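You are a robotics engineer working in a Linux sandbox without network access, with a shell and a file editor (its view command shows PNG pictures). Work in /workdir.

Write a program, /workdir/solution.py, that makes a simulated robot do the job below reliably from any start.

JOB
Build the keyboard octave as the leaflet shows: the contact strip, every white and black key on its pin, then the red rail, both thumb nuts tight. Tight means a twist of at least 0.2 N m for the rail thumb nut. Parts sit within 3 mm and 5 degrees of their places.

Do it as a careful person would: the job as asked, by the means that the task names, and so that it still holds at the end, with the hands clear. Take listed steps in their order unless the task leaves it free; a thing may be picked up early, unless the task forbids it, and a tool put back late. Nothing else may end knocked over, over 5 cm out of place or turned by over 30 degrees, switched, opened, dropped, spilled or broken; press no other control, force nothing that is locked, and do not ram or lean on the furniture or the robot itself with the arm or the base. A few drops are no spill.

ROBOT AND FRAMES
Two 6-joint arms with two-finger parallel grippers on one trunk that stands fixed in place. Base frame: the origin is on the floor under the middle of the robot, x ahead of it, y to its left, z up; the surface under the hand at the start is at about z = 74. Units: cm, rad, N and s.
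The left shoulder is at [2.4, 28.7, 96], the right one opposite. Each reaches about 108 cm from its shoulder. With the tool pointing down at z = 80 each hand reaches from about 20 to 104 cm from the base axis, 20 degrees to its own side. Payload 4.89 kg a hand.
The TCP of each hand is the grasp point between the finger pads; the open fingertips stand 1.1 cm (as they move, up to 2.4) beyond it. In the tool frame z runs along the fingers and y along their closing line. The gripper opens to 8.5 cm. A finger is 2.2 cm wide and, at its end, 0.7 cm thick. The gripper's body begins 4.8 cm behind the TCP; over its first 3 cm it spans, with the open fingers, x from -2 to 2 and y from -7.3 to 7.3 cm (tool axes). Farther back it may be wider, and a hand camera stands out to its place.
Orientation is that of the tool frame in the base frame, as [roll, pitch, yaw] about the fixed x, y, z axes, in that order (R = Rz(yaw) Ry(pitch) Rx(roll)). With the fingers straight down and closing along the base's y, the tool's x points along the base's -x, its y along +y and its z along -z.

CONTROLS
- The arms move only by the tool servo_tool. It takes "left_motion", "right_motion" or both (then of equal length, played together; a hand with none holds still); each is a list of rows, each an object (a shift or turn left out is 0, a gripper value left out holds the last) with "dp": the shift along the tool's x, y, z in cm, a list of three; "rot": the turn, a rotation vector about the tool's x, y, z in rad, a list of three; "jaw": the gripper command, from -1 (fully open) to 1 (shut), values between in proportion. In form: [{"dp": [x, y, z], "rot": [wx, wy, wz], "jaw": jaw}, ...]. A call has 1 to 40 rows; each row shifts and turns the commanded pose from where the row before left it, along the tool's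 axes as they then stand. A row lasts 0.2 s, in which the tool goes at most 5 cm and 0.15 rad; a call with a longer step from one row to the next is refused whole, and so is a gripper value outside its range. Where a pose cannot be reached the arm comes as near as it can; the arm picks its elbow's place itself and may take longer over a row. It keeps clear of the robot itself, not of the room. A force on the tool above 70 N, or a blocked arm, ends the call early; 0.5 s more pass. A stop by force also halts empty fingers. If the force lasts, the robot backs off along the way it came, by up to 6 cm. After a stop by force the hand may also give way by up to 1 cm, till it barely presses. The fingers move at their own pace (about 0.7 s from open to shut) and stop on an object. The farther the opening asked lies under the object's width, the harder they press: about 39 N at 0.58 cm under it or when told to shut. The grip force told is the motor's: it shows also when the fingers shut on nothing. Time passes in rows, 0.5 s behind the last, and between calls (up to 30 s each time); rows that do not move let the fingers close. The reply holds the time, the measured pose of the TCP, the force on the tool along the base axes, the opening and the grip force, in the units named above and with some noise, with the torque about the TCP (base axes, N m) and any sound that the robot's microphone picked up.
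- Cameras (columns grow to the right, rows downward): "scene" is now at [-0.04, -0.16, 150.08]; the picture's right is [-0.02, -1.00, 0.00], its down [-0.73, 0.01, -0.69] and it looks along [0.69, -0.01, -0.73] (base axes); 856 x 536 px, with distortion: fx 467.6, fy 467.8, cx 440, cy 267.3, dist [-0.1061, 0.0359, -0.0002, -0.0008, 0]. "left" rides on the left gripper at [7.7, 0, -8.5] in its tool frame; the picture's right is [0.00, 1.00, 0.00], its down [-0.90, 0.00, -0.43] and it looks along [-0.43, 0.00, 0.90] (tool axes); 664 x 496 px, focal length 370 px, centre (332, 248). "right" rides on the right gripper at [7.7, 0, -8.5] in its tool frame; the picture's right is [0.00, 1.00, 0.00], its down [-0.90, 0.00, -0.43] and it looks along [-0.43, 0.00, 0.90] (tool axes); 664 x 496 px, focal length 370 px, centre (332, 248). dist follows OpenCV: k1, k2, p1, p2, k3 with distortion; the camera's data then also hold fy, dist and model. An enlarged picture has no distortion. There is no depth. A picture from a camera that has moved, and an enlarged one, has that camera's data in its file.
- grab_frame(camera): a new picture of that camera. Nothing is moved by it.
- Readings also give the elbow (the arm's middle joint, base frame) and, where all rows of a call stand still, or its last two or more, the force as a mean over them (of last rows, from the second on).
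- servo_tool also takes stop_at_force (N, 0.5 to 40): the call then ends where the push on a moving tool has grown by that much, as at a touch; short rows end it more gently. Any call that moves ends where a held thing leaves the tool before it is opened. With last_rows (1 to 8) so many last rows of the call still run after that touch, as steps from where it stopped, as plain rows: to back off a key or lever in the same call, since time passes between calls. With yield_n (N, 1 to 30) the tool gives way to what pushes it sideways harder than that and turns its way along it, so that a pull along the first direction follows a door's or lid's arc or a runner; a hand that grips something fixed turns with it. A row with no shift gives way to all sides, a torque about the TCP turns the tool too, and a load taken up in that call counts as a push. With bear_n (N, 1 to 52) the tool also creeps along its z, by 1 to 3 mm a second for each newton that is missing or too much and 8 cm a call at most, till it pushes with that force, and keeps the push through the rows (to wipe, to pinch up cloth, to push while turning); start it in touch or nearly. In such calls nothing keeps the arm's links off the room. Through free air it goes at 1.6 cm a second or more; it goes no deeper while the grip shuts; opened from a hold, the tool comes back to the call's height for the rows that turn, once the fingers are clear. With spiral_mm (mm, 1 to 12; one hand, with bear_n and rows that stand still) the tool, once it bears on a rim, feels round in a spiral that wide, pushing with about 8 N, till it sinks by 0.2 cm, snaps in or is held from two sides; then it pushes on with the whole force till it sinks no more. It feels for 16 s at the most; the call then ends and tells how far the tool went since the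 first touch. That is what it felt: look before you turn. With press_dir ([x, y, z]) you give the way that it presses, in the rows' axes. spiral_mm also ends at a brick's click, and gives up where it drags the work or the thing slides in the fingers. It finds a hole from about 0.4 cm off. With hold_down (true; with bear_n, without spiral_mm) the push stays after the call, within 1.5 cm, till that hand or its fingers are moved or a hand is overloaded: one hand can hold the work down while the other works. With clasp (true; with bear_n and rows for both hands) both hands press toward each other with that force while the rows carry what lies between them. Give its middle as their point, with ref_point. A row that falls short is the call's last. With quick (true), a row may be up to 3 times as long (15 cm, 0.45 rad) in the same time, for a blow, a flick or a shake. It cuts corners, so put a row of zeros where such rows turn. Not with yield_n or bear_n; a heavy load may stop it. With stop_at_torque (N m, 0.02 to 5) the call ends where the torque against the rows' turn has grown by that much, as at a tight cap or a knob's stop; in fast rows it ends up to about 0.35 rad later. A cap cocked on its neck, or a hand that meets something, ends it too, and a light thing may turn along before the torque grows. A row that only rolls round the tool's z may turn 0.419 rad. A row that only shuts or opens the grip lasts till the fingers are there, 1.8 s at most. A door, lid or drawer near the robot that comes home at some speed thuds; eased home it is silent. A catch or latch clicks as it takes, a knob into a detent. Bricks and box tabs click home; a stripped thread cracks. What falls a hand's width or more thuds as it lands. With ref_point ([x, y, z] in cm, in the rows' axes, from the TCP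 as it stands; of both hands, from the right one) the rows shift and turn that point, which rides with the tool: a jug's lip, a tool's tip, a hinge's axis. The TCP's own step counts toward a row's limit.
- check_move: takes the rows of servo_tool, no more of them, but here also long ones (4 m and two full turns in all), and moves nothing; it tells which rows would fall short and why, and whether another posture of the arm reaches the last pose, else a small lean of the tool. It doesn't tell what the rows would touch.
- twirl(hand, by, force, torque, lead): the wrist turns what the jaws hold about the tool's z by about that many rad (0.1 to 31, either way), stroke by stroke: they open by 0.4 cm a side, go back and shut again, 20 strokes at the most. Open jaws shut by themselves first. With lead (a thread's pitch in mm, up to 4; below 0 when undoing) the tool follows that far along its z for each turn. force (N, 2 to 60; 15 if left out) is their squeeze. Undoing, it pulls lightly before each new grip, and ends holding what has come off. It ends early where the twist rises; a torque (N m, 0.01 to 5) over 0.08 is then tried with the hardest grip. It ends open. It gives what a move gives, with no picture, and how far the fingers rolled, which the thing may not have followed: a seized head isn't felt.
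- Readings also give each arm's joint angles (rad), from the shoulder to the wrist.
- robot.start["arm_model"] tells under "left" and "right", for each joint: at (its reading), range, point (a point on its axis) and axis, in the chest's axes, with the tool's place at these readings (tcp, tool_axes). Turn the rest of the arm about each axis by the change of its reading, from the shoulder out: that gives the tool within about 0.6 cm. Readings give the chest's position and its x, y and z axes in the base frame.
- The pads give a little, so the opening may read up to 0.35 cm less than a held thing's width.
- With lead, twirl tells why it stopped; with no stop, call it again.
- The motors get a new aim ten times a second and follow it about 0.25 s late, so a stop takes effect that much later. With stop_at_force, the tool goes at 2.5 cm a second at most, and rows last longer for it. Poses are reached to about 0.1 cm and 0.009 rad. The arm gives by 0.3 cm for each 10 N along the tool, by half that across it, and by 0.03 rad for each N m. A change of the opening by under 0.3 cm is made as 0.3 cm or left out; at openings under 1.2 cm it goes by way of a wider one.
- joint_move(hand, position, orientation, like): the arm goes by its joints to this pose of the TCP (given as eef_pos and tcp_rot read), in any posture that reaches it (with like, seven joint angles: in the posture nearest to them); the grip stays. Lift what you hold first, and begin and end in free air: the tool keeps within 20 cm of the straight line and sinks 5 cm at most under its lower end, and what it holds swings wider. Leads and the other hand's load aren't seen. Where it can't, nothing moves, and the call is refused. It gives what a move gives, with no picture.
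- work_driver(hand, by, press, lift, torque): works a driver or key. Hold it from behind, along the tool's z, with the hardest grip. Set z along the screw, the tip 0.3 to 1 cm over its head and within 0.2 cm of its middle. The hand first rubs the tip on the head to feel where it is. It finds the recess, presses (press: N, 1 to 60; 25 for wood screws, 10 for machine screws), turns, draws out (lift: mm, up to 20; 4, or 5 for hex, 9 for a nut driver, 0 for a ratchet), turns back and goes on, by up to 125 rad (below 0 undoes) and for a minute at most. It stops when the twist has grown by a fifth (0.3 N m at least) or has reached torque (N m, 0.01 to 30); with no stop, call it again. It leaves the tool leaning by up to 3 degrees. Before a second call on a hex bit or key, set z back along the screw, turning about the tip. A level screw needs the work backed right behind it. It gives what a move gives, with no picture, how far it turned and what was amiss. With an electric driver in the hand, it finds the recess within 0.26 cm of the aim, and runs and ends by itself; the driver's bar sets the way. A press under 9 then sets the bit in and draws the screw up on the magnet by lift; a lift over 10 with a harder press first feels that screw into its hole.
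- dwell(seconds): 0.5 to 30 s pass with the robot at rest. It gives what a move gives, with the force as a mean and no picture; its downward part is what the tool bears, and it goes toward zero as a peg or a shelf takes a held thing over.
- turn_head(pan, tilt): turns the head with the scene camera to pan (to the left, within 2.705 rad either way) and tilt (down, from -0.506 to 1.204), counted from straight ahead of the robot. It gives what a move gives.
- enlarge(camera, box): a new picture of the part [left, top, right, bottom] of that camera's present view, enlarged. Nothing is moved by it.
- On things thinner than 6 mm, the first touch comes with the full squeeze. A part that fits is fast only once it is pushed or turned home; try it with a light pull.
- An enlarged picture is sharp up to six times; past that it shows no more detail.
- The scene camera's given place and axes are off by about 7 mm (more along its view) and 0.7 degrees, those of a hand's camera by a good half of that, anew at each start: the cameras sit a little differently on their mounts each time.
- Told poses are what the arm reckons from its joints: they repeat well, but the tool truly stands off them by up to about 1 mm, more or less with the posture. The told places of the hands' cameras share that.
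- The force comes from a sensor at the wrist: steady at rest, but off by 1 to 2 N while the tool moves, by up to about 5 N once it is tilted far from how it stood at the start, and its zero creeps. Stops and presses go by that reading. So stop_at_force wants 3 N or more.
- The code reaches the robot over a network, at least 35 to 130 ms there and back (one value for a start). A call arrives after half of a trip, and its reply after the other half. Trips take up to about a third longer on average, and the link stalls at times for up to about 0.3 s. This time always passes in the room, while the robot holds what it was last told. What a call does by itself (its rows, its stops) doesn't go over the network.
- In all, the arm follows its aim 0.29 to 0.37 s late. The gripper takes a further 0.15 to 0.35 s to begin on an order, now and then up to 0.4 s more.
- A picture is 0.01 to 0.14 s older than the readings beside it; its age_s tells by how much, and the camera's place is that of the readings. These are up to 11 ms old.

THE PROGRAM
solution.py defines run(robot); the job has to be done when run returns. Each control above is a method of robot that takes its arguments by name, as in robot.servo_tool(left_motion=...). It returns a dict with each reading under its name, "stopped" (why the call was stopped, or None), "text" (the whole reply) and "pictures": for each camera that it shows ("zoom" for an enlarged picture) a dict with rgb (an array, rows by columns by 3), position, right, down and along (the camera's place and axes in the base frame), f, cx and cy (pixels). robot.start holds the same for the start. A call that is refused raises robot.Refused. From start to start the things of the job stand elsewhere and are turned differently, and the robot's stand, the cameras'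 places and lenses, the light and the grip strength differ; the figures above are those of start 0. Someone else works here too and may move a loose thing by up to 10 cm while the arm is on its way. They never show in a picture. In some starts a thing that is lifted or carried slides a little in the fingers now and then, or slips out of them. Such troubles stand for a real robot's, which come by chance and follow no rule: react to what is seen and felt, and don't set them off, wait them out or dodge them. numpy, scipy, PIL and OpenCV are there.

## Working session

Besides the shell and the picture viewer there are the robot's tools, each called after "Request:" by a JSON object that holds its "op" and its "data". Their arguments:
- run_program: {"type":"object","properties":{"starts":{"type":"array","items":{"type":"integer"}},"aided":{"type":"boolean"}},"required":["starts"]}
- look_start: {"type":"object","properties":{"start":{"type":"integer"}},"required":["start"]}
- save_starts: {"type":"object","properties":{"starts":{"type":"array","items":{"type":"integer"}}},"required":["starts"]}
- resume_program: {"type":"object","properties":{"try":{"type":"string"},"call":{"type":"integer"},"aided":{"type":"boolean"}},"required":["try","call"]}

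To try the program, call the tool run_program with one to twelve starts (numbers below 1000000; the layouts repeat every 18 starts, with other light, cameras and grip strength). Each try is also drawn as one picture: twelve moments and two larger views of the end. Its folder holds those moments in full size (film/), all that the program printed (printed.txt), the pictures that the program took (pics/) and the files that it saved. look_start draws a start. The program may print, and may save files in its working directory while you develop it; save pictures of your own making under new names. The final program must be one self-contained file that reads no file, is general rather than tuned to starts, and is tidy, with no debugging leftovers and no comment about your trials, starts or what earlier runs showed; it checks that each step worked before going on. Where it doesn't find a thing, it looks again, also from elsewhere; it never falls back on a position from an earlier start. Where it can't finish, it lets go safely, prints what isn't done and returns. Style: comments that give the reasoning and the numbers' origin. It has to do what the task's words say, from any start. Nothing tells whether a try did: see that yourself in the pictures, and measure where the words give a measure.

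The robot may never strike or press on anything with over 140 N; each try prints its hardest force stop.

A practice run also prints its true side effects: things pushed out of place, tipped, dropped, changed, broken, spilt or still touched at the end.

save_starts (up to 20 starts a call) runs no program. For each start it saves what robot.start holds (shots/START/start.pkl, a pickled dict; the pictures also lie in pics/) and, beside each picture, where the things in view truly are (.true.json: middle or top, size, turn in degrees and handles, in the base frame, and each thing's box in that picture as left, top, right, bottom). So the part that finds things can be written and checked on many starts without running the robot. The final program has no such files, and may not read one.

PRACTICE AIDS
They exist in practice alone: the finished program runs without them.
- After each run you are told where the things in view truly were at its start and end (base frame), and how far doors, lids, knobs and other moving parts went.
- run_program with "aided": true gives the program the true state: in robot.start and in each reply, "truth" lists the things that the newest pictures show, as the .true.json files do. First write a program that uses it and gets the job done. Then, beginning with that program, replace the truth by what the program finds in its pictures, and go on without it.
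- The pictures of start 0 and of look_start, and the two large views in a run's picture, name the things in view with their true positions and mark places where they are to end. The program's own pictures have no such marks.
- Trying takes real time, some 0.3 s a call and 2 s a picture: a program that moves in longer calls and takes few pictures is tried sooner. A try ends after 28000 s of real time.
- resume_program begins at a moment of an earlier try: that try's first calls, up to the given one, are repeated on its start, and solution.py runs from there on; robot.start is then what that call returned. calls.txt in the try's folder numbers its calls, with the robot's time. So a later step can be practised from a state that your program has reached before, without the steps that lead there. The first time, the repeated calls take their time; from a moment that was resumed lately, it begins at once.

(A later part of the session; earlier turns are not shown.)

```bash
cd /workdir; cat src/30_arm.py src/40_vision.py
```

```text
# ----------------------------------------------------------------------------
# Arms
# ----------------------------------------------------------------------------

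def jaw_order(opening):
    return float(np.clip(1 - 2 * opening / FULL_OPEN, -1, 1))


class Arm:
    """One arm: its reach, its moves and the true place of its camera."""

    def __init__(self, robot, name):
        self.robot, self.name = robot, name
        self.side = 1 if name == "left" else -1
        self.mount = Body(None, np.eye(4))      # the true camera frame within the told one
        self.load, self.held = None, None       # the part in the fingers, and its pose in the tool frame
        self.home = rigid((43, 47 * self.side, 100)) @ DOWN     # out of the head's and the other arm's way
        self.note(robot.start)
        model = robot.start["arm_model"][name]
        point, axis = np.array(model["point"]), np.array(model["axis"])
        flat = lambda a, b: norm(np.cross(point[b] - point[a], axis[1]))
        self.shoulder = point[0] + robot.start["chest position"]
        self.stretch = flat(1, 3) + flat(3, 4)              # upper arm plus forearm
        self.offset = (point[5] - point[0]) @ axis[1]       # wrist beside the arm's plane
        self.wrist_link = abs((point[6] - point[5]) @ axis[5])
        wrist = point[5] + axis[5] * ((point[6] - point[5]) @ axis[5])
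        self.hand_link = norm(model["tcp"] - wrist)

    def note(self, reply):
        self.reply = reply
        self.pose = rigid(reply[self.name + "_eef_pos"],
                          Rotation.from_euler("xyz", reply[self.name + "_tcp_rot"]).as_rotvec())
        self.opening = reply[self.name + "_grip_width"]
        if self.load:
            self.load.pose = self.pose @ self.held
        return reply

    def bodies(self, pose, opening):
        """The hand at a pose, and what it holds."""
        return [hand_at(pose, opening)] + ([Body(self.load.shape, pose @ self.held)] if self.load else [])

    def look(self):
        picture = self.robot.grab_frame(camera=self.name)["pictures"][self.name]
        # The opening of a firm grip reads a little less than it is.
        return View(picture, self.mount, [hand_at(self.pose, self.opening + 0.05, with_camera=False)])

    def posture(self, pose):
        """Closed-form wrist geometry for a tool pose: the spare reach, the
        last joint's angle, and the two wrist points."""
        wrist = pose[:3, 3] - self.hand_link * pose[:3, 2]
        out = wrist - self.shoulder
        span = max(np.hypot(out[0], out[1]), abs(self.offset) + 1)
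        pan = np.arctan2(out[1], out[0]) - np.arcsin(self.offset / span)
        across = np.array([-np.sin(pan), np.cos(pan), 0])
        link = unit(np.cross(pose[:3, 2], across))
        forearm_end = wrist - self.wrist_link * link
        spare = self.stretch - norm(np.cross(forearm_end - self.shoulder, across))
        roll = np.arctan2(link @ pose[:3, 1], -link @ pose[:3, 0])
        return spare, roll, wrist, forearm_end

    def reaches(self, *poses, spare=0.8):
        """The elbow keeps a little bend and the last joint stays 0.07 rad off its stop."""
        return all(s > spare and abs(roll) < 2.98 for s, roll, _, _ in map(self.posture, poses))

    def radial(self, point):
        """The horizontal direction from the shoulder to a point, as an angle."""
        return np.arctan2(point[1] - self.shoulder[1], point[0] - self.shoulder[0])

    def path(self, start, goal, step, turn):
        """Poses along a straight line. The roll about the tool's z is taken
        the way round that does not run into the last joint's stop."""
        roll = self.posture(goal)[1] - self.posture(start)[1]
        swing = rotvec(goal @ rot_z(-roll) @ inv(start))
        shift = goal[:3, 3] - start[:3, 3]
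        angle = norm(swing + roll * unit(start[:3, 2] + goal[:3, 2]))
        count = max(1, int(np.ceil(max(norm(shift) / step, angle / turn))))
        poses = []
        for part in np.arange(1, count + 1) / count:
            pose = rigid(turn=swing * part) @ start @ rot_z(roll * part)
            pose[:3, 3] = start[:3, 3] + shift * part
            poses.append(pose)
        return poses

    def route(self, goals, step, turn):
        """Poses through the goals, with a still row at each so as not to cut the corner."""
        poses = []
        for goal in goals:
            if not poses or not np.allclose(goal, poses[-1]):
                poses += poses[-1:] + self.path(poses[-1] if poses else self.pose, goal, step, turn)
        return poses

    def play(self, poses, opening=None, rest=0, **options):
        """Send the poses as rows; True if a call was stopped early."""
        rows, last = [], self.pose
        for pose in poses:
            change = difference(last, pose)
            rows.append({"dp": change[:3].tolist(), "rot": change[3:].tolist()})
            last = pose
        rows += [{"dp": [0, 0, 0]} for _ in range(rest)]
        if opening is not None:
            rows[0]["jaw"] = jaw_order(opening)
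        for first in range(0, len(rows), 40):
            try:
                self.note(self.robot.servo_tool(**{self.name + "_motion": rows[first:first + 40]}, **options))
            except self.robot.Refused as refusal:
                raise Trouble(f"a move was refused: {refusal}") from refusal
            if self.reply["stopped"]:
                return True
        return False

    def move(self, *goals, opening=None, step=4.5, turn=0.14, rest=1):
        """Go through the goals in free air."""
        stopped = self.play(self.route(goals, step, turn), opening, rest)
        if stopped or norm(self.pose[:3, 3] - goals[-1][:3, 3]) > 1.0:
            raise Trouble(f"the {self.name} arm did not arrive: {self.reply['stopped']}")

    def feel(self, *goals, force, step):
        """Go through the goals until something is touched; True if it was. A stop comes
        about a row late, and each mm of that adds 3 N: so the step sets how gentle it is."""
        return self.play(self.route(goals, step, 0.05), stop_at_force=force)

    def set_jaws(self, opening):
        self.note(self.robot.servo_tool(**{self.name + "_motion": [{"jaw": jaw_order(opening)}]}))

    def viewpoints(self, target, distance, yaw, aside=0.0, lean=0.0):
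        """Tool poses in reach that show the target 11 degrees above the picture's middle, clear
        of the fingers, and by the angle aside to its right; the least outward lean comes first."""
        radial = self.radial(target)
        ray = carry(CAMERA, distance * unit(np.array([np.tan(aside), -0.2, 1])))
        for outward in np.arange(lean, 0.8, 0.05):
            pose = rot_z(radial) @ rot_y(-outward) @ rot_z(yaw - radial) @ DOWN
            pose[:3, 3] = target - carry(pose, ray)
            if self.reaches(pose):
                yield pose

# ----------------------------------------------------------------------------
# Vision. Colour templates propose where parts lie; their shapes are then fitted
# to the edges in one or more pictures, which gives poses to about half a mm.
# ----------------------------------------------------------------------------

USUAL_MAT = (4.4, 4.7, 4.9)     # the mat's log colour at the cameras' usual exposure
FAINT, STRONG = 0.035, 0.2      # contrast per pixel: just above the grain, and a plain edge


class View:
    """A picture without distortion, and the hands that may stand in its way.
    The camera's mount is a Body, so that a fit can correct it like any other."""

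    def __init__(self, picture, mount, hands=()):
        axes = np.column_stack([picture["right"], picture["down"], picture["along"]])
        self.told = rigid(picture["position"], Rotation.from_matrix(axes).as_rotvec())
        self.mount, self.hands = mount, list(hands)
        self.focal = picture["f"]
        self.centre = np.array([picture["cx"], picture["cy"]]) - 0.5    # pixel middles are whole numbers
        self.size = np.array(picture["rgb"].shape[1::-1])
        # In logarithms a contrast is the same in any light; the 25 keeps the grain of dark areas down.
        self.image = cv2.GaussianBlur(np.log(picture["rgb"].astype(np.float32) + 25), (0, 0), 0.7)
        # Colours are counted from the blue mat's, which takes out exposure and colour cast.
        sample = self.image[::4, ::4].reshape(-1, 3)
        mat = sample[(sample[:, 2] - sample[:, 0] > 0.25) & (sample[:, 2] > sample[:, 1] + 0.05)]
        self.image -= np.median(mat, 0) if len(mat) > 200 else np.float32(USUAL_MAT)

    @property
    def pose(self):
        return self.told @ self.mount.pose

    def project(self, points):
        seen = carry(inv(self.pose), points)
        return seen[..., :2] / np.maximum(seen[..., 2:], 0.1) * self.focal + self.centre

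    def colours(self, pixels):
        pixels = pixels.astype(np.float32)
        return cv2.remap(self.image, pixels[..., 0], pixels[..., 1], cv2.INTER_LINEAR,
                         borderMode=cv2.BORDER_REPLICATE)

    def sees(self, points, bodies=()):
        pixels = self.project(points)
        seen = ((pixels > 3) & (pixels < self.size - 4)).all(1)
        for body in [*self.hands, *bodies]:
            back = inv(body.pose)
            local, eye = carry(back, points[seen]), carry(back, self.pose[:3, 3])
            # Only lines that pass through the body's bounding sphere need the exact test.
            near = norm(np.cross(unit(local - eye), body.shape.middle - eye), axis=1) < body.shape.radius
            if near.any():
                seen[np.flatnonzero(seen)[near]] = ~body.shape.hides(local[near], eye)
        return seen


class Outline:
    """The edges of a body that a view shows."""

    def __init__(self, view, body, others=()):
        self.view, self.body, shape = view, body, body.shape
        toward = carry(inv(body.pose), view.pose[:3, 3]) - shape.points
        front, other_front = (toward * shape.faces).sum(1) > 0, (toward * shape.others).sum(1) > 0
        rim = front != other_front
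        crease = front & other_front & (shape.is_mark | ((shape.faces * shape.others).sum(1) < 0.6))
        chosen = np.flatnonzero(rim | crease)
        chosen = chosen[view.sees(carry(body.pose, shape.points[chosen]), [body, *others])]
        # Beside a face seen edge-on, a crease cannot be told from the rim and would count twice.
        pixels = view.project(carry(body.pose, shape.points[chosen]))
        chosen = chosen[rim[chosen] | (KDTree(pixels[rim[chosen]]).query(pixels)[0] > 3.5)]
        self.points, self.steps = shape.points[chosen], shape.steps[chosen]
        self.outward = (shape.faces + shape.others)[chosen]
        self.is_rim, self.is_mark = rim[chosen], shape.is_mark[chosen]

    def measure(self, reach):
        """The contrast across each edge point, in half pixels out to the reach
        on both sides, and how the point shifts with the body's and the camera's pose."""
        view, pose = self.view, self.body.pose
        self.pixels = view.project(carry(pose, self.points))
        along = view.project(carry(pose, self.points + self.steps)) - self.pixels
        self.length, along = norm(along, axis=1), unit(along)
        across = along[:, ::-1] * [1, -1]
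        outward = view.project(carry(pose, self.points + 0.1 * self.outward)) - self.pixels
        across *= np.where((across * outward).sum(1) < 0, -1, 1)[:, None]
        line = self.pixels[:, None] + np.arange(-reach - 1, reach + 1.1, 0.5)[:, None] * across[:, None]
        width = np.minimum(self.length / 3, 1.5)[:, None, None] * along[:, None]
        self.profile = sum(view.colours(line + k * width) for k in (-1, 0, 1)) / 3
        self.contrast = norm(self.profile[:, 2:] - self.profile[:, :-2], axis=2)

        relative = inv(view.pose) @ pose
        seen = carry(relative, self.points)
        slope = np.c_[across, -(across * seen[:, :2]).sum(1) / seen[:, 2]] * view.focal / seen[:, 2:]
        own = slope @ relative[:3, :3]
        self.by_body = np.c_[own, np.cross(self.points, own)]
        self.by_mount = -np.c_[slope, np.cross(seen, slope)]
        return self

    def offsets(self, reach):
        """Pixels from each edge point to the best edge near it, and that edge's weight."""
        contrast = self.measure(reach).contrast
        before, here, after = contrast[:, :-2], contrast[:, 1:-1], contrast[:, 2:]
        distance = np.arange(-reach, reach + 0.1, 0.5)
        merit = ((here >= before) & (here > after) & (here > FAINT)) * np.minimum(here, STRONG)
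        best = np.arange(len(here)), (merit * np.exp(-0.5 * (distance / (0.6 * reach)) ** 2)).argmax(1)
        bend = np.minimum(before[best] - 2 * here[best] + after[best], -1e-6)
        offset = distance[best[1]] + 0.25 * np.clip((before[best] - after[best]) / bend, -1, 1)
        return offset, merit[best] / STRONG * np.minimum(self.length / 3, 1)


def outlines(views, bodies, others=()):
    found = [Outline(view, body, [b for b in [*bodies, *others] if b is not body])
             for view in views for body in bodies]
    return [outline for outline in found if len(outline.points)]


def fit(views, slack, others=(), reaches=(6, 4, 3, 2, 2)):
    """Shift bodies (and camera mounts) until their edges lie on the pictures'.
    slack maps each to the uncertainty of its present pose: 3 shifts, 3 turns."""
    column = {body: slice(6 * i, 6 * i + 6) for i, body in enumerate(slack)}
    expected = {body: body.pose for body in slack}
    stiffness = np.concatenate(list(slack.values())) ** -2.0
    for turn, reach in enumerate(reaches):
        if turn % 3 == 0:
            lines = outlines(views, [body for body in slack if body.shape], others)
        if not lines:
            return
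        slopes, offsets, weights = [], [], []
        for line in lines:
            offset, weight = line.offsets(reach)
            slope = np.zeros((len(offset), len(stiffness)))
            slope[:, column[line.body]] = line.by_body
            if line.view.mount in column:
                slope[:, column[line.view.mount]] = line.by_mount
            slopes.append(slope), offsets.append(offset), weights.append(weight)
        slope, offset, weight = map(np.concatenate, (slopes, offsets, weights))
        drift = np.concatenate([difference(expected[body], body.pose) for body in slack])
        change = np.zeros(len(stiffness))
        for _ in range(5):      # reweighted least squares: stray edges count ever less
            weighted = slope.T * weight / (1 + ((slope @ change - offset) / (0.3 * reach)) ** 2)
            change = np.linalg.solve(weighted @ slope + np.diag(stiffness), weighted @ offset - stiffness * drift)
        for body in slack:
            body.pose = shifted(body.pose, change[column[body]])


def snap(views, body, motions, others=(), likeness=None):
    """Give the body the one of these small motions (rows of shift and turn in its
    own axes) that puts most of its outline on edges and its own colour inside."""
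    total = np.zeros(len(motions))
    for line in outlines(views, [body], others):
        shifts = line.measure(1).by_body @ motions.T
        reach = int(np.clip(abs(shifts).max(), 2, 70))
        contrast = np.minimum(line.measure(reach).contrast, STRONG)
        # An edge counts from up to three pixels away, ever less, so that none falls between two motions.
        gain = np.max([cv2.dilate(contrast, np.ones((1, 2 * k + 1))) * (1 - k / 8) for k in range(1, 7)], 0)
        gain *= np.where(line.is_rim | line.is_mark, 1, 0.4)[:, None]
        if likeness:
            gain += 0.005 * line.is_rim[:, None] * np.cumsum(likeness(line.profile[:, 1:-1]) - 0.5, axis=1)
        index = np.clip(np.rint(2 * (shifts + reach)).astype(int) + 1, 0, gain.shape[1] - 1)
        total += line.length @ np.take_along_axis(gain, index, 1)
    body.pose = shifted(body.pose, motions[total.argmax()])


def level_motions(pose, along, across, turn):
    """A grid of level shifts and turns about the vertical, in the pose's axes."""
    up = pose[2, :3]
    side = unit(np.cross(up, [1, 0, 0]))
    grid = box(*(np.linspace(-span, span, n) for span, n in ((along, 13), (across, 15), (turn, 13))))
    return np.c_[grid[:, :2] @ [np.cross(side, up), side], grid[:, 2:] * up]



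def looseness(pose, shift, rise, turn, tilt):
    """Uncertainties along and about the level and the vertical, in a pose's own axes."""
    upright = abs(pose[2, :3]) > 0.7
    return np.r_[np.where(upright, rise, shift), np.where(upright, turn, tilt)]
```

```bash
cd /workdir; cat src/45_find.py src/50_bench.py
```

```text
@dataclass(eq=False)
class Family:
    """Parts of one colour and size. hue turns red, green and blue into a number
    that ramp spans from the surroundings' value to the parts' own; each probe is
    an (x, y) on a part followed by one beside it. Parts are gripped at one of the
    stations along them (the best first), with the fingertips depth below their top.
    symmetry is how many turns about the vertical leave a part the same."""
    name: str
    shapes: tuple
    hue: callable
    ramp: tuple
    probes: list
    stations: tuple = (0,)
    depth: float = 0.75
    symmetry: int = 1

    def likeness(self, colours):
        return np.clip((self.hue(*np.moveaxis(colours, -1, 0)) - self.ramp[0]) / np.diff(self.ramp)[0], 0, 1)


def bar_probes(stations, beside, end):
    return ([(x, 0, x, side * beside) for x in stations for side in (-1, 1)]
            + [(side * (end - 0.8), 0, side * (end + 1.8), 0) for side in (-1, 1, -1, 1)])


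# Counted from the mat, log colours are about: white (1.05, 0.75, 0.5), wood (0.8, 0.4, 0.05),
# black (-0.7, -1, -1.2), green (-0.4, 0, -0.6), red (0.7, -0.7, -1) and brass (0.6, 0, -0.9).
WHITES = Family("white key", (RIGHT_NOTCHED, TWICE_NOTCHED, LEFT_NOTCHED),
                lambda r, g, b: np.minimum(b - 1.5 * np.maximum(r - b - 0.55, 0), r - 0.3), (0.05, 0.3),
                bar_probes(range(-6, 7, 2), 2.6, 7.5), stations=(1, -0.6, 2.6, 4.2, -5))
BLACKS = Family("black key", (BLACK_KEY,), lambda r, g, b: -np.maximum(r - 0.2, b + 0.3), (0.1, 0.5),
                bar_probes(range(-4, 5, 2), 2.6, 5.05), stations=(0, -1.6, 1, -3.2, 4))
STRIPS = Family("contact strip", (STRIP,), lambda r, g, b: g - 0.6 * r - 0.4 * b, (0.05, 0.2),
                [(side * 8.8, y, side * x, 4 * y) for side in (-1, 1) for x in (8.8, 11) for y in (-0.5, 0.5)],
                stations=(0, 2, -2), depth=0.55, symmetry=2)
RAILS = Family("rail", (RAIL,), lambda r, g, b: r - g, (0.45, 0.7), bar_probes(range(-8, 9, 4), 2.3, 11),
               stations=(0, 1.2, -1.2, 3, -3, 5, -5, 7, -7), symmetry=2)
NUTS = Family("thumb nut", (NUT,), lambda r, g, b: np.minimum(g - b, r - g + 0.3), (0.45, 0.7),
              [(0.7 * x, 0.7 * y, 2.4 * x, 2.4 * y) for x, y, _ in circle(0, 0, 0, 1, 8)], depth=1.1, symmetry=8)
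# The chassis' plate mirrors the room, bright or dark; it shows as a rectangle that is not blue.
PLATES = Family("chassis", (CHASSIS,), lambda r, g, b: np.maximum(abs(g - r), abs(b - g)), (0.08, 0.18),
                [(7 * side, y, 9.5 * side, y) for side in (-1, 1) for y in (-7, -2.5, 2.5, 7)]
                + [(x, 10.5 * side, x, 12.5 * side) for side in (-1, 1) for x in (-6, -3, 0, 3)])


@dataclass(eq=False)
class Part(Body):
    family: Family

    @property
    def axis(self):
        """A pose in the part's middle that has its heading and pitch, but no roll."""
        return rigid(self.middle, (0, 0, heading(self.pose))) @ rot_y(-np.arcsin(self.pose[2, 0]))

    @property
    def roll(self):
        return np.arctan2(self.pose[2, 1], self.pose[2, 2])

    @property
    def quarter(self):
        """Which of its long faces is up: 0 for the top, else in quarter turns from there."""
        return round(self.roll / (np.pi / 2))


CELL = 0.25     # of the maps that pictures are turned into


def map_points(area, height, cell=CELL):
    """Points of a level grid over area = (x from, x to, y from, y to)."""
    x, y = np.meshgrid(np.arange(*area[:2], cell), np.arange(*area[2:], cell))
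    return np.dstack([x, y, np.full(x.shape, height)])


def proposals(view, family, area, height):
    """Level poses at which the family's probes answer well, as (answer, pose), the best first."""
    points, coarse = map_points(area, height), map_points(area, height, 4 * CELL)
    size = points.shape[1::-1]
    seen = view.sees(coarse.reshape(-1, 3)).reshape(coarse.shape[:2])
    seen = cv2.resize(seen.astype(np.float32), size) > 0.5
    hue = cv2.GaussianBlur(family.likeness(view.colours(view.project(points))), (0, 0), 0.8)
    margin = int(14 / CELL)
    hue = np.pad(np.where(seen, hue, 0.3), margin, constant_values=0.3)    # hidden: no verdict
    probes = np.reshape(family.probes, (-1, 2, 2))
    best, best_yaw = np.zeros(seen.shape, np.float32), np.zeros(seen.shape)
    for yaw in [0] if family is NUTS else np.radians(np.arange(0, 180, 4)):
        cells = np.rint(probes @ rot_z(yaw)[:2, :2].T / CELL).astype(int) + margin
        answer = 0
        for pair in cells:
            on, beside = (hue[j:j + size[1], i:i + size[0]] for i, j in pair)
            answer = answer + on - beside
        answer = cv2.blur(answer / len(cells), (3, 3)) * seen
        best_yaw[answer > best] = yaw
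        best = np.maximum(best, answer)
    found = []
    while best.max() > 0.3 and len(found) < 20:
        # A sure answer is a plateau; take its middle.
        _, patches = cv2.connectedComponents((best > best.max() - 0.02).astype(np.uint8))
        patch = patches == patches.flat[best.argmax()]
        cell = np.argwhere(patch)[norm(points[patch] - points[patch].mean(0), axis=1).argmin()]
        pose = rigid(points[tuple(cell)], (0, 0, best_yaw[tuple(cell)]))
        found.append((best.max(), pose))
        local = abs(carry(inv(pose), points))
        best[patch | ((local[..., 0] < family.shapes[0].radius + 1) & (local[..., 1] < 1.8))] = 0
    return found


def evidence(views, body, others=()):
    """How well the pictures bear a body out: a sum over its edges for comparing
    guesses, and the share of its rim that lies on an edge."""
    total, backed, rim = 0.0, 0.0, 0.0
    for line in outlines(views, [body], others):
        offset, weight = line.offsets(1.5)
        clear = np.minimum(line.contrast[:, 2:-2].max(1) / STRONG, 1) * (weight > 0) * np.exp(-(offset / 1.5) ** 2)
        # Rims and holes have to show; a crease between two faces may be too faint.
        total += line.length @ np.where(line.is_rim | line.is_mark, clear - 0.3, 0.5 * clear - 0.05)
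        backed += (line.length * line.is_rim) @ (clear > 0.25)
        rim += line.length @ line.is_rim
    return total, backed / max(rim, 30)


def pocket_evidence(view, key, others):
    """A white key's head is hollow underneath, which tells its bottom from its top:
    the pocket is 0.1 to 0.2 darker than the tail, the top of the head is not."""
    pocket, tail = (carry(key.pose, box(x, (-0.3, 0.3), [0])) for x in ((-6, -5, -4), (-2, -1, 0)))
    facing = unit(view.pose[:3, 3] - pocket[0]) @ -key.pose[:3, 2]
    if facing < 0.15 or not view.sees(np.r_[pocket, tail], others).all():
        return 0.0
    darker = np.diff(view.colours(view.project(np.array([pocket, tail]))).mean((1, 2)))[0]
    return 100 * np.clip(darker / 0.05 - 1, -1, 1)


def meeting_point(eyes, points):
    """The point nearest to the lines of sight from the eyes through the points."""
    across = [np.eye(3) - np.outer(ray, ray) for ray in unit(np.subtract(points, eyes))]
    return np.linalg.solve(sum(across), sum(a @ eye for a, eye in zip(across, eyes)))


def triangulate(views, part, others, span, likeness):
    """Match the part to each view by itself, then put it where the lines of sight meet."""
    ends, turn = [], part.family is not NUTS
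    for view in views:
        seen = Body(part.shape, part.pose)
        snap([view], seen, level_motions(seen.pose, *span[:2], span[2] * turn), others, likeness)
        fit([view], {seen: looseness(seen.pose, 1, 0.3, 0.1 if turn else 0.001, 0.02)}, others, reaches=(3, 2, 2))
        ends.append(carry(seen.pose, part.shape.middle + [(-3, 0, 0), (3, 0, 0)]))
    back, front = (meeting_point([view.pose[:3, 3] for view in views], points) for points in zip(*ends))
    pose = rigid(turn=np.cross(part.pose[:3, 0], unit(front - back)) * turn) @ part.pose
    part.pose = rigid((back + front) / 2 - carry(pose, part.shape.middle)) @ pose
    fit(views, {part: [1, 1, 1, 0.15, 0.1, 0.1]}, others)


def identify(views, family, shapes, axis, others):
    """The kind and pose that best explain two views near a rough axis, or None.
    A wide search over the four faces comes first, then a narrow one over finer rolls."""
    is_key, merits = family.symmetry == 1, {}
    for rolls, span, likeness in ((4, (2, 1.5, 0.25), family.likeness), (12, (0.9, 0.8, 0.06), None)):
        turns = box([0], (0, np.pi), np.arange(rolls) * 2 * np.pi / rolls) if is_key else np.zeros((1, 3))
        for shape, (_, yaw, roll) in itertools.product(shapes, turns):
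            part = Part(shape, axis @ rot_z(yaw) @ rot_x(roll) @ rigid(-shape.middle), family)
            triangulate(views, part, others, span, likeness)
            # Any three long edges look much alike, and a key seldom rests on an edge.
            merits[part] = evidence(views, part, others)[0] * (1 - 0.2 * np.sin(2 * part.roll) ** 2)
            if family is WHITES:
                merits[part] += sum(pocket_evidence(view, part, others) for view in views)
        best = max(merits, key=merits.get)
        axis = best.axis
    return best if evidence(views, best, others)[1] > 0.6 else None


def blueness(colours):
    """1 where the hue is the mat's, in light or shadow."""
    return (abs(np.diff(colours)) < 0.13).all(-1).astype(np.uint8)


def find_mat(view, area, height):
    """The middle of the blue mat, which parts may cut into several patches."""
    blue = blueness(view.colours(view.project(map_points(area, height))))
    patches = cv2.findContours(cv2.erode(blue, np.ones((5, 5))), cv2.RETR_EXTERNAL, cv2.CHAIN_APPROX_NONE)[0]
    patches = [patch for patch in patches if cv2.contourArea(patch) * CELL ** 2 > 150]
    if not patches:
        raise Trouble("the mat is not in view")
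    return np.array(cv2.minAreaRect(np.vstack(patches))[0]) * CELL + area[::2]


def find_chassis(view, area, height):
    """The chassis, standing at that height; a rectangle alone leaves open which way round."""
    guesses = [Body(CHASSIS, pose @ rot_z(yaw))
               for _, pose in proposals(view, PLATES, area, height)[:3] for yaw in (0, np.pi)]
    for guess in guesses:
        snap([view], guess, level_motions(guess.pose, 2, 2, 0.1))
        fit([view], {guess: looseness(guess.pose, 1, 0.01, 0.1, 0.001)}, reaches=(3, 2, 2))
    best = max(guesses, key=lambda guess: evidence([view], guess)[0], default=None)
    if best is None or evidence([view], best)[1] < 0.55:
        raise Trouble("the chassis is not in view")
    return best


def calibrate(views, chassis):
    """Find a hand camera's mount and the chassis together, from several views."""
    mount, corners = views[0].mount, CHASSIS.solids[0]
    mount.pose, apparent = np.eye(4), []
    for view in views:
        # The errors of two cameras add up to as much as 2.5 cm, also in distance.
        guesses = [Body(CHASSIS, raised(chassis.pose, height)) for height in (-1, 0, 1)]
        for guess in guesses:
            snap([view], guess, level_motions(guess.pose, 2.5, 2.5, 0.04))
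            snap([view], guess, level_motions(guess.pose, 0.6, 0.6, 0.02))
            fit([view], {guess: [1, 1, 1, 0.02, 0.02, 0.05]}, reaches=(6, 4, 3, 2, 2))
        best = max(guesses, key=lambda guess: evidence([view], guess)[0])
        apparent.append(carry(inv(view.pose) @ best.pose, corners))
    slack = {chassis: np.array([1, 1, 0.1, 0.0003, 0.0003, 0.05]), mount: np.array([0.4] * 3 + [0.007] * 3)}

    def misses(change):
        seen = [carry(inv(view.told @ shifted(mount.pose, change[6:])) @ shifted(chassis.pose, change[:6]), corners)
                for view in views]
        return np.r_[np.ravel(np.subtract(seen, apparent)) / 0.15, change / np.concatenate(list(slack.values()))]

    for body, change in zip(slack, np.split(least_squares(misses, np.zeros(12), loss="soft_l1").x, 2)):
        body.pose = shifted(body.pose, change)
    fit(views, slack, reaches=(4, 3, 2, 2, 2, 2))
    if min(evidence([view], chassis)[1] for view in views) < 0.77:
        raise Trouble("a hand camera's views of the chassis do not agree")
# ----------------------------------------------------------------------------
# The bench: what lies where, and where each part belongs.
# ----------------------------------------------------------------------------

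TABLE_Z = 74.0                  # as stated for the surface under the hands
BOARD_THICKNESS = 1.05
# These four are in the frame of the mat, which covers all but a rim of a wooden board.
MAT = Shape([box((-16.6, 16.6), (-38.6, 38.6), (-0.05, 0))], spacing=1.0)
BOARD = Shape([box((-17, 17), (-39, 39), (-BOARD_THICKNESS, 0))], spacing=0.5)
TABLE = Shape([box((-60, 60), (-90, 90), (-20, -BOARD_THICKNESS))], spacing=200)
BACKDROP = Shape([box((27.5, 60), (-60, 25), (-BOARD_THICKNESS, 28))], spacing=200)     # kept free for the leaflet


@dataclass(eq=False)
class Seat:
    """A part's place in the chassis' frame. entry is how far above it the part
    meets the tips of its pins, drop how much of that it may slide down by itself."""
    name: str
    family: Family
    shape: Shape
    pose: np.ndarray
    entry: float
    drop: float


def key_seat(name, family, shape, pin, hole):
    return Seat(name, family, shape, rigid((PIN_X - hole, pin * PIN_PITCH, 1.0)), 1.8, 1.1)


# The leaflet's order. As on any keyboard C and F are notched on the right, E and B on the left.
SEATS = ([Seat("contact strip", STRIPS, STRIP, rigid((1.69, 0, 0), (0, 0, np.pi / 2)), 1.55, 0.7)]
         + [key_seat("white key " + note, WHITES, WHITES.shapes[kind], 6 - 2 * i, 6.5)
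            for i, (note, kind) in enumerate(zip("CDEFGAB", (0, 1, 2, 0, 1, 1, 2)))]
         + [key_seat(f"black key {note} sharp", BLACKS, BLACK_KEY, pin, 4.06)
            for note, pin in zip("CDFGA", (5, 3, -1, -3, -5))]
         + [Seat("rail", RAILS, RAIL, rigid((POST[0], 0, 2.85), (0, 0, np.pi / 2)), 2.25, 1.0)]
         # A nut slides onto its stud until 0.6 above the rail, where the thread begins.
         + [Seat(side + " thumb nut", NUTS, NUT, rigid((POST[0], sign * POST[1], 3.75)), 1.35, 0.9)
            for side, sign in (("left", 1), ("right", -1))])
STEPS = (STRIPS, WHITES, BLACKS, RAILS, NUTS)


class Bench:
    def __init__(self, chassis, mat):
        self.chassis, self.mat = chassis, mat
        self.loose = []                     # parts that lie about
        self.filled, self.tight = [], []    # seats that hold their part, and those whose nut is tight

    def in_seat(self, seat):
        return Body(seat.shape, self.chassis.pose @ seat.pose)

    def open_seats(self, family):
        return [seat for seat in SEATS if seat.family is family and seat not in self.filled]

    def missing(self, family):
        return len(self.open_seats(family)) - sum(part.family is family for part in self.loose)

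    def assembly(self):
        return [self.chassis, *map(self.in_seat, self.filled)]

    def things(self, without=None):
        return [Body(BOARD, self.mat.pose), *self.assembly(), *(part for part in self.loose if part is not without)]

    def obstacles(self, without=None):
        return [Body(TABLE, self.mat.pose), Body(BACKDROP, self.mat.pose), *self.things(without)]

    def area(self):
        """Where parts may lie: the board, and the table within 14 cm of it up to the leaflet."""
        x, y = self.mat.pose[:2, 3]
        return x - 31, x + 27, y - 53, y + 53

    def explains(self, view, point, bodies):
        """Whether the line of sight through a point passes close by one of the bodies."""
        ray = view.pose[:3, 3] - point
        points = point + np.outer(np.arange(-2, 2.1, 0.25), ray / ray[2])
        return any(body.shape.gap(carry(inv(body.pose), points)).min() < 0.4 for body in bodies)

    def lay(self, part):
        """The surface under a part tells its height and tilt more exactly than two views do."""
        axis, square = part.axis, part.quarter * np.pi / 2
        pitch = np.arcsin(axis[2, 0])
        part.pose = (axis @ rot_y(pitch if abs(pitch) < 0.03 else 0)
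                     @ rot_x(square if abs(part.roll - square) < 0.15 else part.roll) @ rigid(-part.shape.middle))
        points = carry(inv(self.mat.pose) @ part.pose, part.shape.hull)
        on_board = (abs(points[:, :2]) < BOARD.corners.max(0)[:2] - 0.2).all(1)
        sunk = (-BOARD_THICKNESS * ~on_board - points[:, 2]).max()
        if part.family in (STRIPS, RAILS) and sunk < -0.6:
            sunk += BOARD_THICKNESS         # these two are laid out on sticks as thick as the board
        if abs(sunk) < 0.5:
            part.pose = raised(part.pose, sunk)
```

```bash
cd /workdir; cat src/55_grips.py
```

```text
# ----------------------------------------------------------------------------
# Grips. All that a shape allows are listed once, the plainest first; a plan is
# the first of them that is in reach and clear of everything, at both ends.
# ----------------------------------------------------------------------------

APPROACH = 5.0      # the hand comes in straight from this far, after a last look


@dataclass(eq=False)
class Grip:
    pose: np.ndarray    # of the tool in the part's frame, with the fingers shut on it
    width: float
    quarter: int        # which face of the part the hand comes from
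    cost: float


@lru_cache(maxsize=None)
def grips(family, shape, quarter):
    """Ways to hold a shape from above while the given face is up. Leaning about the
    closing line keeps the pads flat on the part, and gains reach: 6 cm at 15 degrees."""
    lying = rot_x(quarter * np.pi / 2) @ rigid(-shape.middle)
    points = carry(lying, Shape(shape.solids, spacing=0.1).points)
    aims = [(rigid((station, 0, 0)) @ rot_z(spin), 0.3 * rank) for rank, station in enumerate(family.stations)
            for spin in np.arange(0, 6.2, 2 * np.pi / max(family.symmetry, 2))]
    if family is BLACKS and quarter % 2:
        # Close behind the board no finger fits beside such a key, but its raised part fits the jaws lengthwise.
        aims += [(rigid((-1, -quarter * out, 0)) @ rot_z(spin), 3 + out)
                 for out in np.arange(1.2, 2.8, 0.05) for spin in (np.pi / 2, -np.pi / 2)]
    found = []
    for (aim, cost), lean, deeper in itertools.product(aims, np.arange(-5, 6) * 0.15, (0, 0.2, -0.15)):
        tool = aim @ rot_y(lean) @ DOWN
        x, y, z = carry(inv(tool), points).T
        if (abs(x) < 0.9).any():
            tip = z[abs(x) < 1.1].min() + (family.depth + deeper) / np.cos(lean)
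            if quarter:     # the pads' lower corners stay above what the key lies on
                tip = min(tip, (points[:, 2].max() - 0.15 - 1.1 * abs(np.sin(lean))) / np.cos(lean))
            # The width has to be the same if the pads land 0.2 farther either way.
            sure, maybe = (y[(abs(x) < half) & (z < tip - 0.1)] for half in (0.9, 1.3))
            if len(sure) and np.ptp(maybe) - 0.25 < np.ptp(sure) < FULL_OPEN - 0.7:
                width = np.ptp(sure)
                pose = inv(lying) @ tool @ rigid((0, sure.min() + width / 2, tip - tip_reach(width)))
                found.append(Grip(pose, width, quarter, cost + 3 * abs(lean) + 6 * lean ** 2 + 4 * abs(deeper)))
    return sorted(found, key=lambda grip: grip.cost)


@dataclass(eq=False)
class Pick:
    """A grip on a lying part. With a slant the hand comes in a little askew,
    and the part, being light, rolls square to the pads as they shut."""
    arm: Arm
    part: Part
    grip: Grip
    slant: float
    play: float         # between each open pad and the part

    @property
    def opening(self):
        return min(self.grip.width + 2 * self.play, FULL_OPEN)

    @property
    def pose(self):
        pads = rigid((0, 0, tip_reach(self.grip.width) - 0.3))
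        return self.part.pose @ self.grip.pose @ pads @ rot_x(self.slant) @ inv(pads)

    def reachable(self):
        pose = self.pose
        return self.arm.reaches(pose) and self.arm.reaches(backed_off(pose, APPROACH), raised(pose, 3), spare=0.3)

    def clear_of(self, obstacles):
        """The fingers need more room while they go down than where they only close."""
        hands = [hand_at(self.pose, self.opening), hand_at(self.pose, self.grip.width)]
        return clear(hands, obstacles, 0.08) and clear([hand_at(backed_off(self.pose, 0.3), self.opening)],
                                                       [self.part, *obstacles], 0.2)


def picks(arms, part, most_slant):
    """The picks that are in reach, the plainest first."""
    options = []
    for arm, grip in itertools.product(arms, grips(part.family, part.shape, part.quarter)):
        far = norm(part.middle - arm.shoulder) / 30
        options += [(grip.cost + far + 8 * abs(slant) + (play < 0.5), Pick(arm, part, grip, slant, play))
                    for slant in np.arange(-5, 6) * 0.12 if abs(slant) <= min(most_slant, 0.9 / grip.width)
                    for play in (0.6, 0.35)]
    return (pick for _, pick in sorted(options, key=lambda option: option[0]) if pick.reachable())


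NUT_OPENING = 3.6   # lets the pads pass round a nut's corners
RELEASE = 0.25      # each pad opens this far in the seat, where the next key is close by


def release_height(bench, seat, tool, width):
    """The lowest height above its seat at which the fingers can let go of a part, or None."""
    for height in np.arange(0, seat.drop + 0.01, 0.1):
        hands = [hand_at(raised(tool, height), width + 2 * play) for play in (0, RELEASE)]
        if clear(hands, bench.obstacles(), 0.07):
            return height
    return None


def seating(bench, arm, grip, seat):
    """The way round (a pose in the chassis' frame) in which a part so held can go in, or None."""
    options = []
    for turn in np.arange(seat.family.symmetry) * 2 * np.pi / seat.family.symmetry:
        tool = bench.chassis.pose @ seat.pose @ rot_z(turn) @ grip.pose
        # From the robot's side the camera looks along a key to its hole, and sees the chassis beyond.
        # Nor is a white key pressed home at its head, which overhangs the bar.
        sees_hole = tool[0, 0] < 0.3 and grip.pose[0, 3] > -4 or seat.family is RAILS
        if sees_hole and arm.reaches(tool, raised(tool, seat.entry + 2.5)):
            options.append((tool[0, 0], turn, tool))
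    for _, turn, tool in sorted(options, key=lambda option: option[0]):
        if release_height(bench, seat, tool, grip.width) is not None:
            return seat.pose @ rot_z(turn)
    return None


def direct_plan(bench, arms, part):
    """A pick, a seat and the way round for a part that can go straight in, or None."""
    if part.quarter:
        return None
    seats = [seat for seat in bench.open_seats(part.family) if seat.shape is part.shape]
    seats.sort(key=lambda seat: norm(bench.in_seat(seat).middle - part.middle))
    obstacles, ways = bench.obstacles(part), lru_cache(maxsize=None)(seating)
    for pick in picks(arms, part, 0.12):
        seat = next((seat for seat in seats if ways(bench, pick.arm, pick.grip, seat) is not None), None)
        if seat and pick.clear_of(obstacles):
            return pick, seat, ways(bench, pick.arm, pick.grip, seat)
    return None


def free_spots(bench, overview, part, quarter):
    """Poses of a part on bare mat with room for the fingers, the handiest first:
    near the front, where both arms reach, and pointing the way it will go in."""
    lying = rot_x(quarter * np.pi / 2) @ rigid(-part.shape.middle)
    lying = raised(lying, -carry(lying, part.shape.corners)[:, 2].min())
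    grid = box(np.arange(-12, 13, 2), np.arange(-34, 35, 2), np.arange(-3, 5) * np.pi / 4)
    cost = np.hypot(grid[:, 0] + 9, (grid[:, 1] + bench.mat.pose[1, 3]) / 2) / 6 + abs(grid[:, 2])
    room = box(np.linspace(-1, 1, 21) * (part.shape.radius + 0.5), np.linspace(-2.6, 2.6, 9), [0])
    things = [thing for thing in bench.things(part) if thing.shape is not BOARD]
    for x, y, yaw in grid[cost.argsort()]:
        spot = bench.mat.pose @ rigid((x, y, 0), (0, 0, yaw))
        if (blueness(overview.colours(overview.project(carry(spot, room)[None]))).mean() > 0.93
                and clear([Body(part.shape, spot @ lying)], things, 2.0)):
            yield spot @ lying


def put_down_plan(bench, overview, arms, arm, part, grip):
    """Where a part so held can be laid, such that the next step with it will work; or None."""
    obstacles = bench.obstacles(part)
    for spot in itertools.islice(free_spots(bench, overview, part, grip.quarter), 300):
        tool = spot @ grip.pose
        if (arm.reaches(tool, backed_off(tool, APPROACH))
                and clear([hand_at(tool, grip.width), hand_at(tool, grip.width + 1)], obstacles, 0.03)
                and (grip.quarter or direct_plan(bench, arms, Part(part.shape, spot, part.family)))):
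            return spot
    return None


def handover_plan(bench, overview, arms, part):
    """For a key on its side or back: a pick, the other hand's grip a quarter turn nearer
    its top, and a pose low over the mat where both hands lean 45 degrees to their own side."""
    quarter, obstacles = part.quarter - np.sign(part.quarter), bench.obstacles(part)
    poses = [raised(spot, 4.5) @ rot_x((part.quarter - quarter) * np.pi / 4)
             for spot in itertools.islice(free_spots(bench, overview, part, quarter), 60)]

    @lru_cache(maxsize=None)
    def suiting(arm, grip):
        return {index for index, tool in enumerate(pose @ grip.pose for pose in poses)
                if tool[1, 2] * arm.side < -0.5 and arm.reaches(tool, backed_off(tool, APPROACH))
                and clear([hand_at(tool, 4)], obstacles, 1.2)}

    @lru_cache(maxsize=None)
    def apart(*both):
        return Body.gap(*(hand_at(grip.pose, grip.width + 1.2) for grip in both)) > 1.5

    seconds = [grip for grip in grips(part.family, part.shape, quarter) if grip.cost < 2]
    for pick in picks(arms, part, 0):
        taker = next(arm for arm in arms if arm is not pick.arm)
        if pick.grip.width < 3 and pick.clear_of(obstacles):
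            for second in seconds:
                suited = suiting(pick.arm, pick.grip) & suiting(taker, second)
                if suited and apart(pick.grip, second):
                    return pick, Pick(taker, part, second, 0, 0.6), poses[min(suited)]
    return None


def stroke_plan(bench, arms, seat):
    """The arm, grip and range of headings that turn a nut fastest. A hand that
    has to lean to get there circles about the stud, in shorter and slower strokes."""
    nut, options = bench.in_seat(seat), []
    obstacles = [thing for thing in bench.things() if norm(thing.middle - nut.middle) > 0.1]
    for arm, grip in itertools.product(arms, grips(NUTS, NUT, 0)):
        lean, middle, half = grip.pose[0, 2], arm.radial(nut.middle), 0.0
        if grip.pose[1, 1] > 0.99 and lean > -0.01:
            while half < 2.6:
                tools = [nut.pose @ rot_z(middle + side * (half + 0.1)) @ grip.pose for side in (-1, 1)]
                if not (arm.reaches(*tools) and clear([hand_at(tool, NUT_OPENING) for tool in tools], obstacles, 0.1)):
                    break
                half += 0.1
            turn = 0.14 if lean > 0.01 else 0.3     # per row; only a pure roll may go faster
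            seconds = 4 * half * 0.2 / turn + 4     # there and back, and the jaws' time
            options.append((half / seconds / (1 + 0.2 * grip.cost), arm, grip, middle + half, middle - half, turn))
    speed, *plan = max(options, key=lambda option: option[0])
    if speed == 0:
        raise Trouble(f"the {seat.name} is out of reach")
    return plan
```

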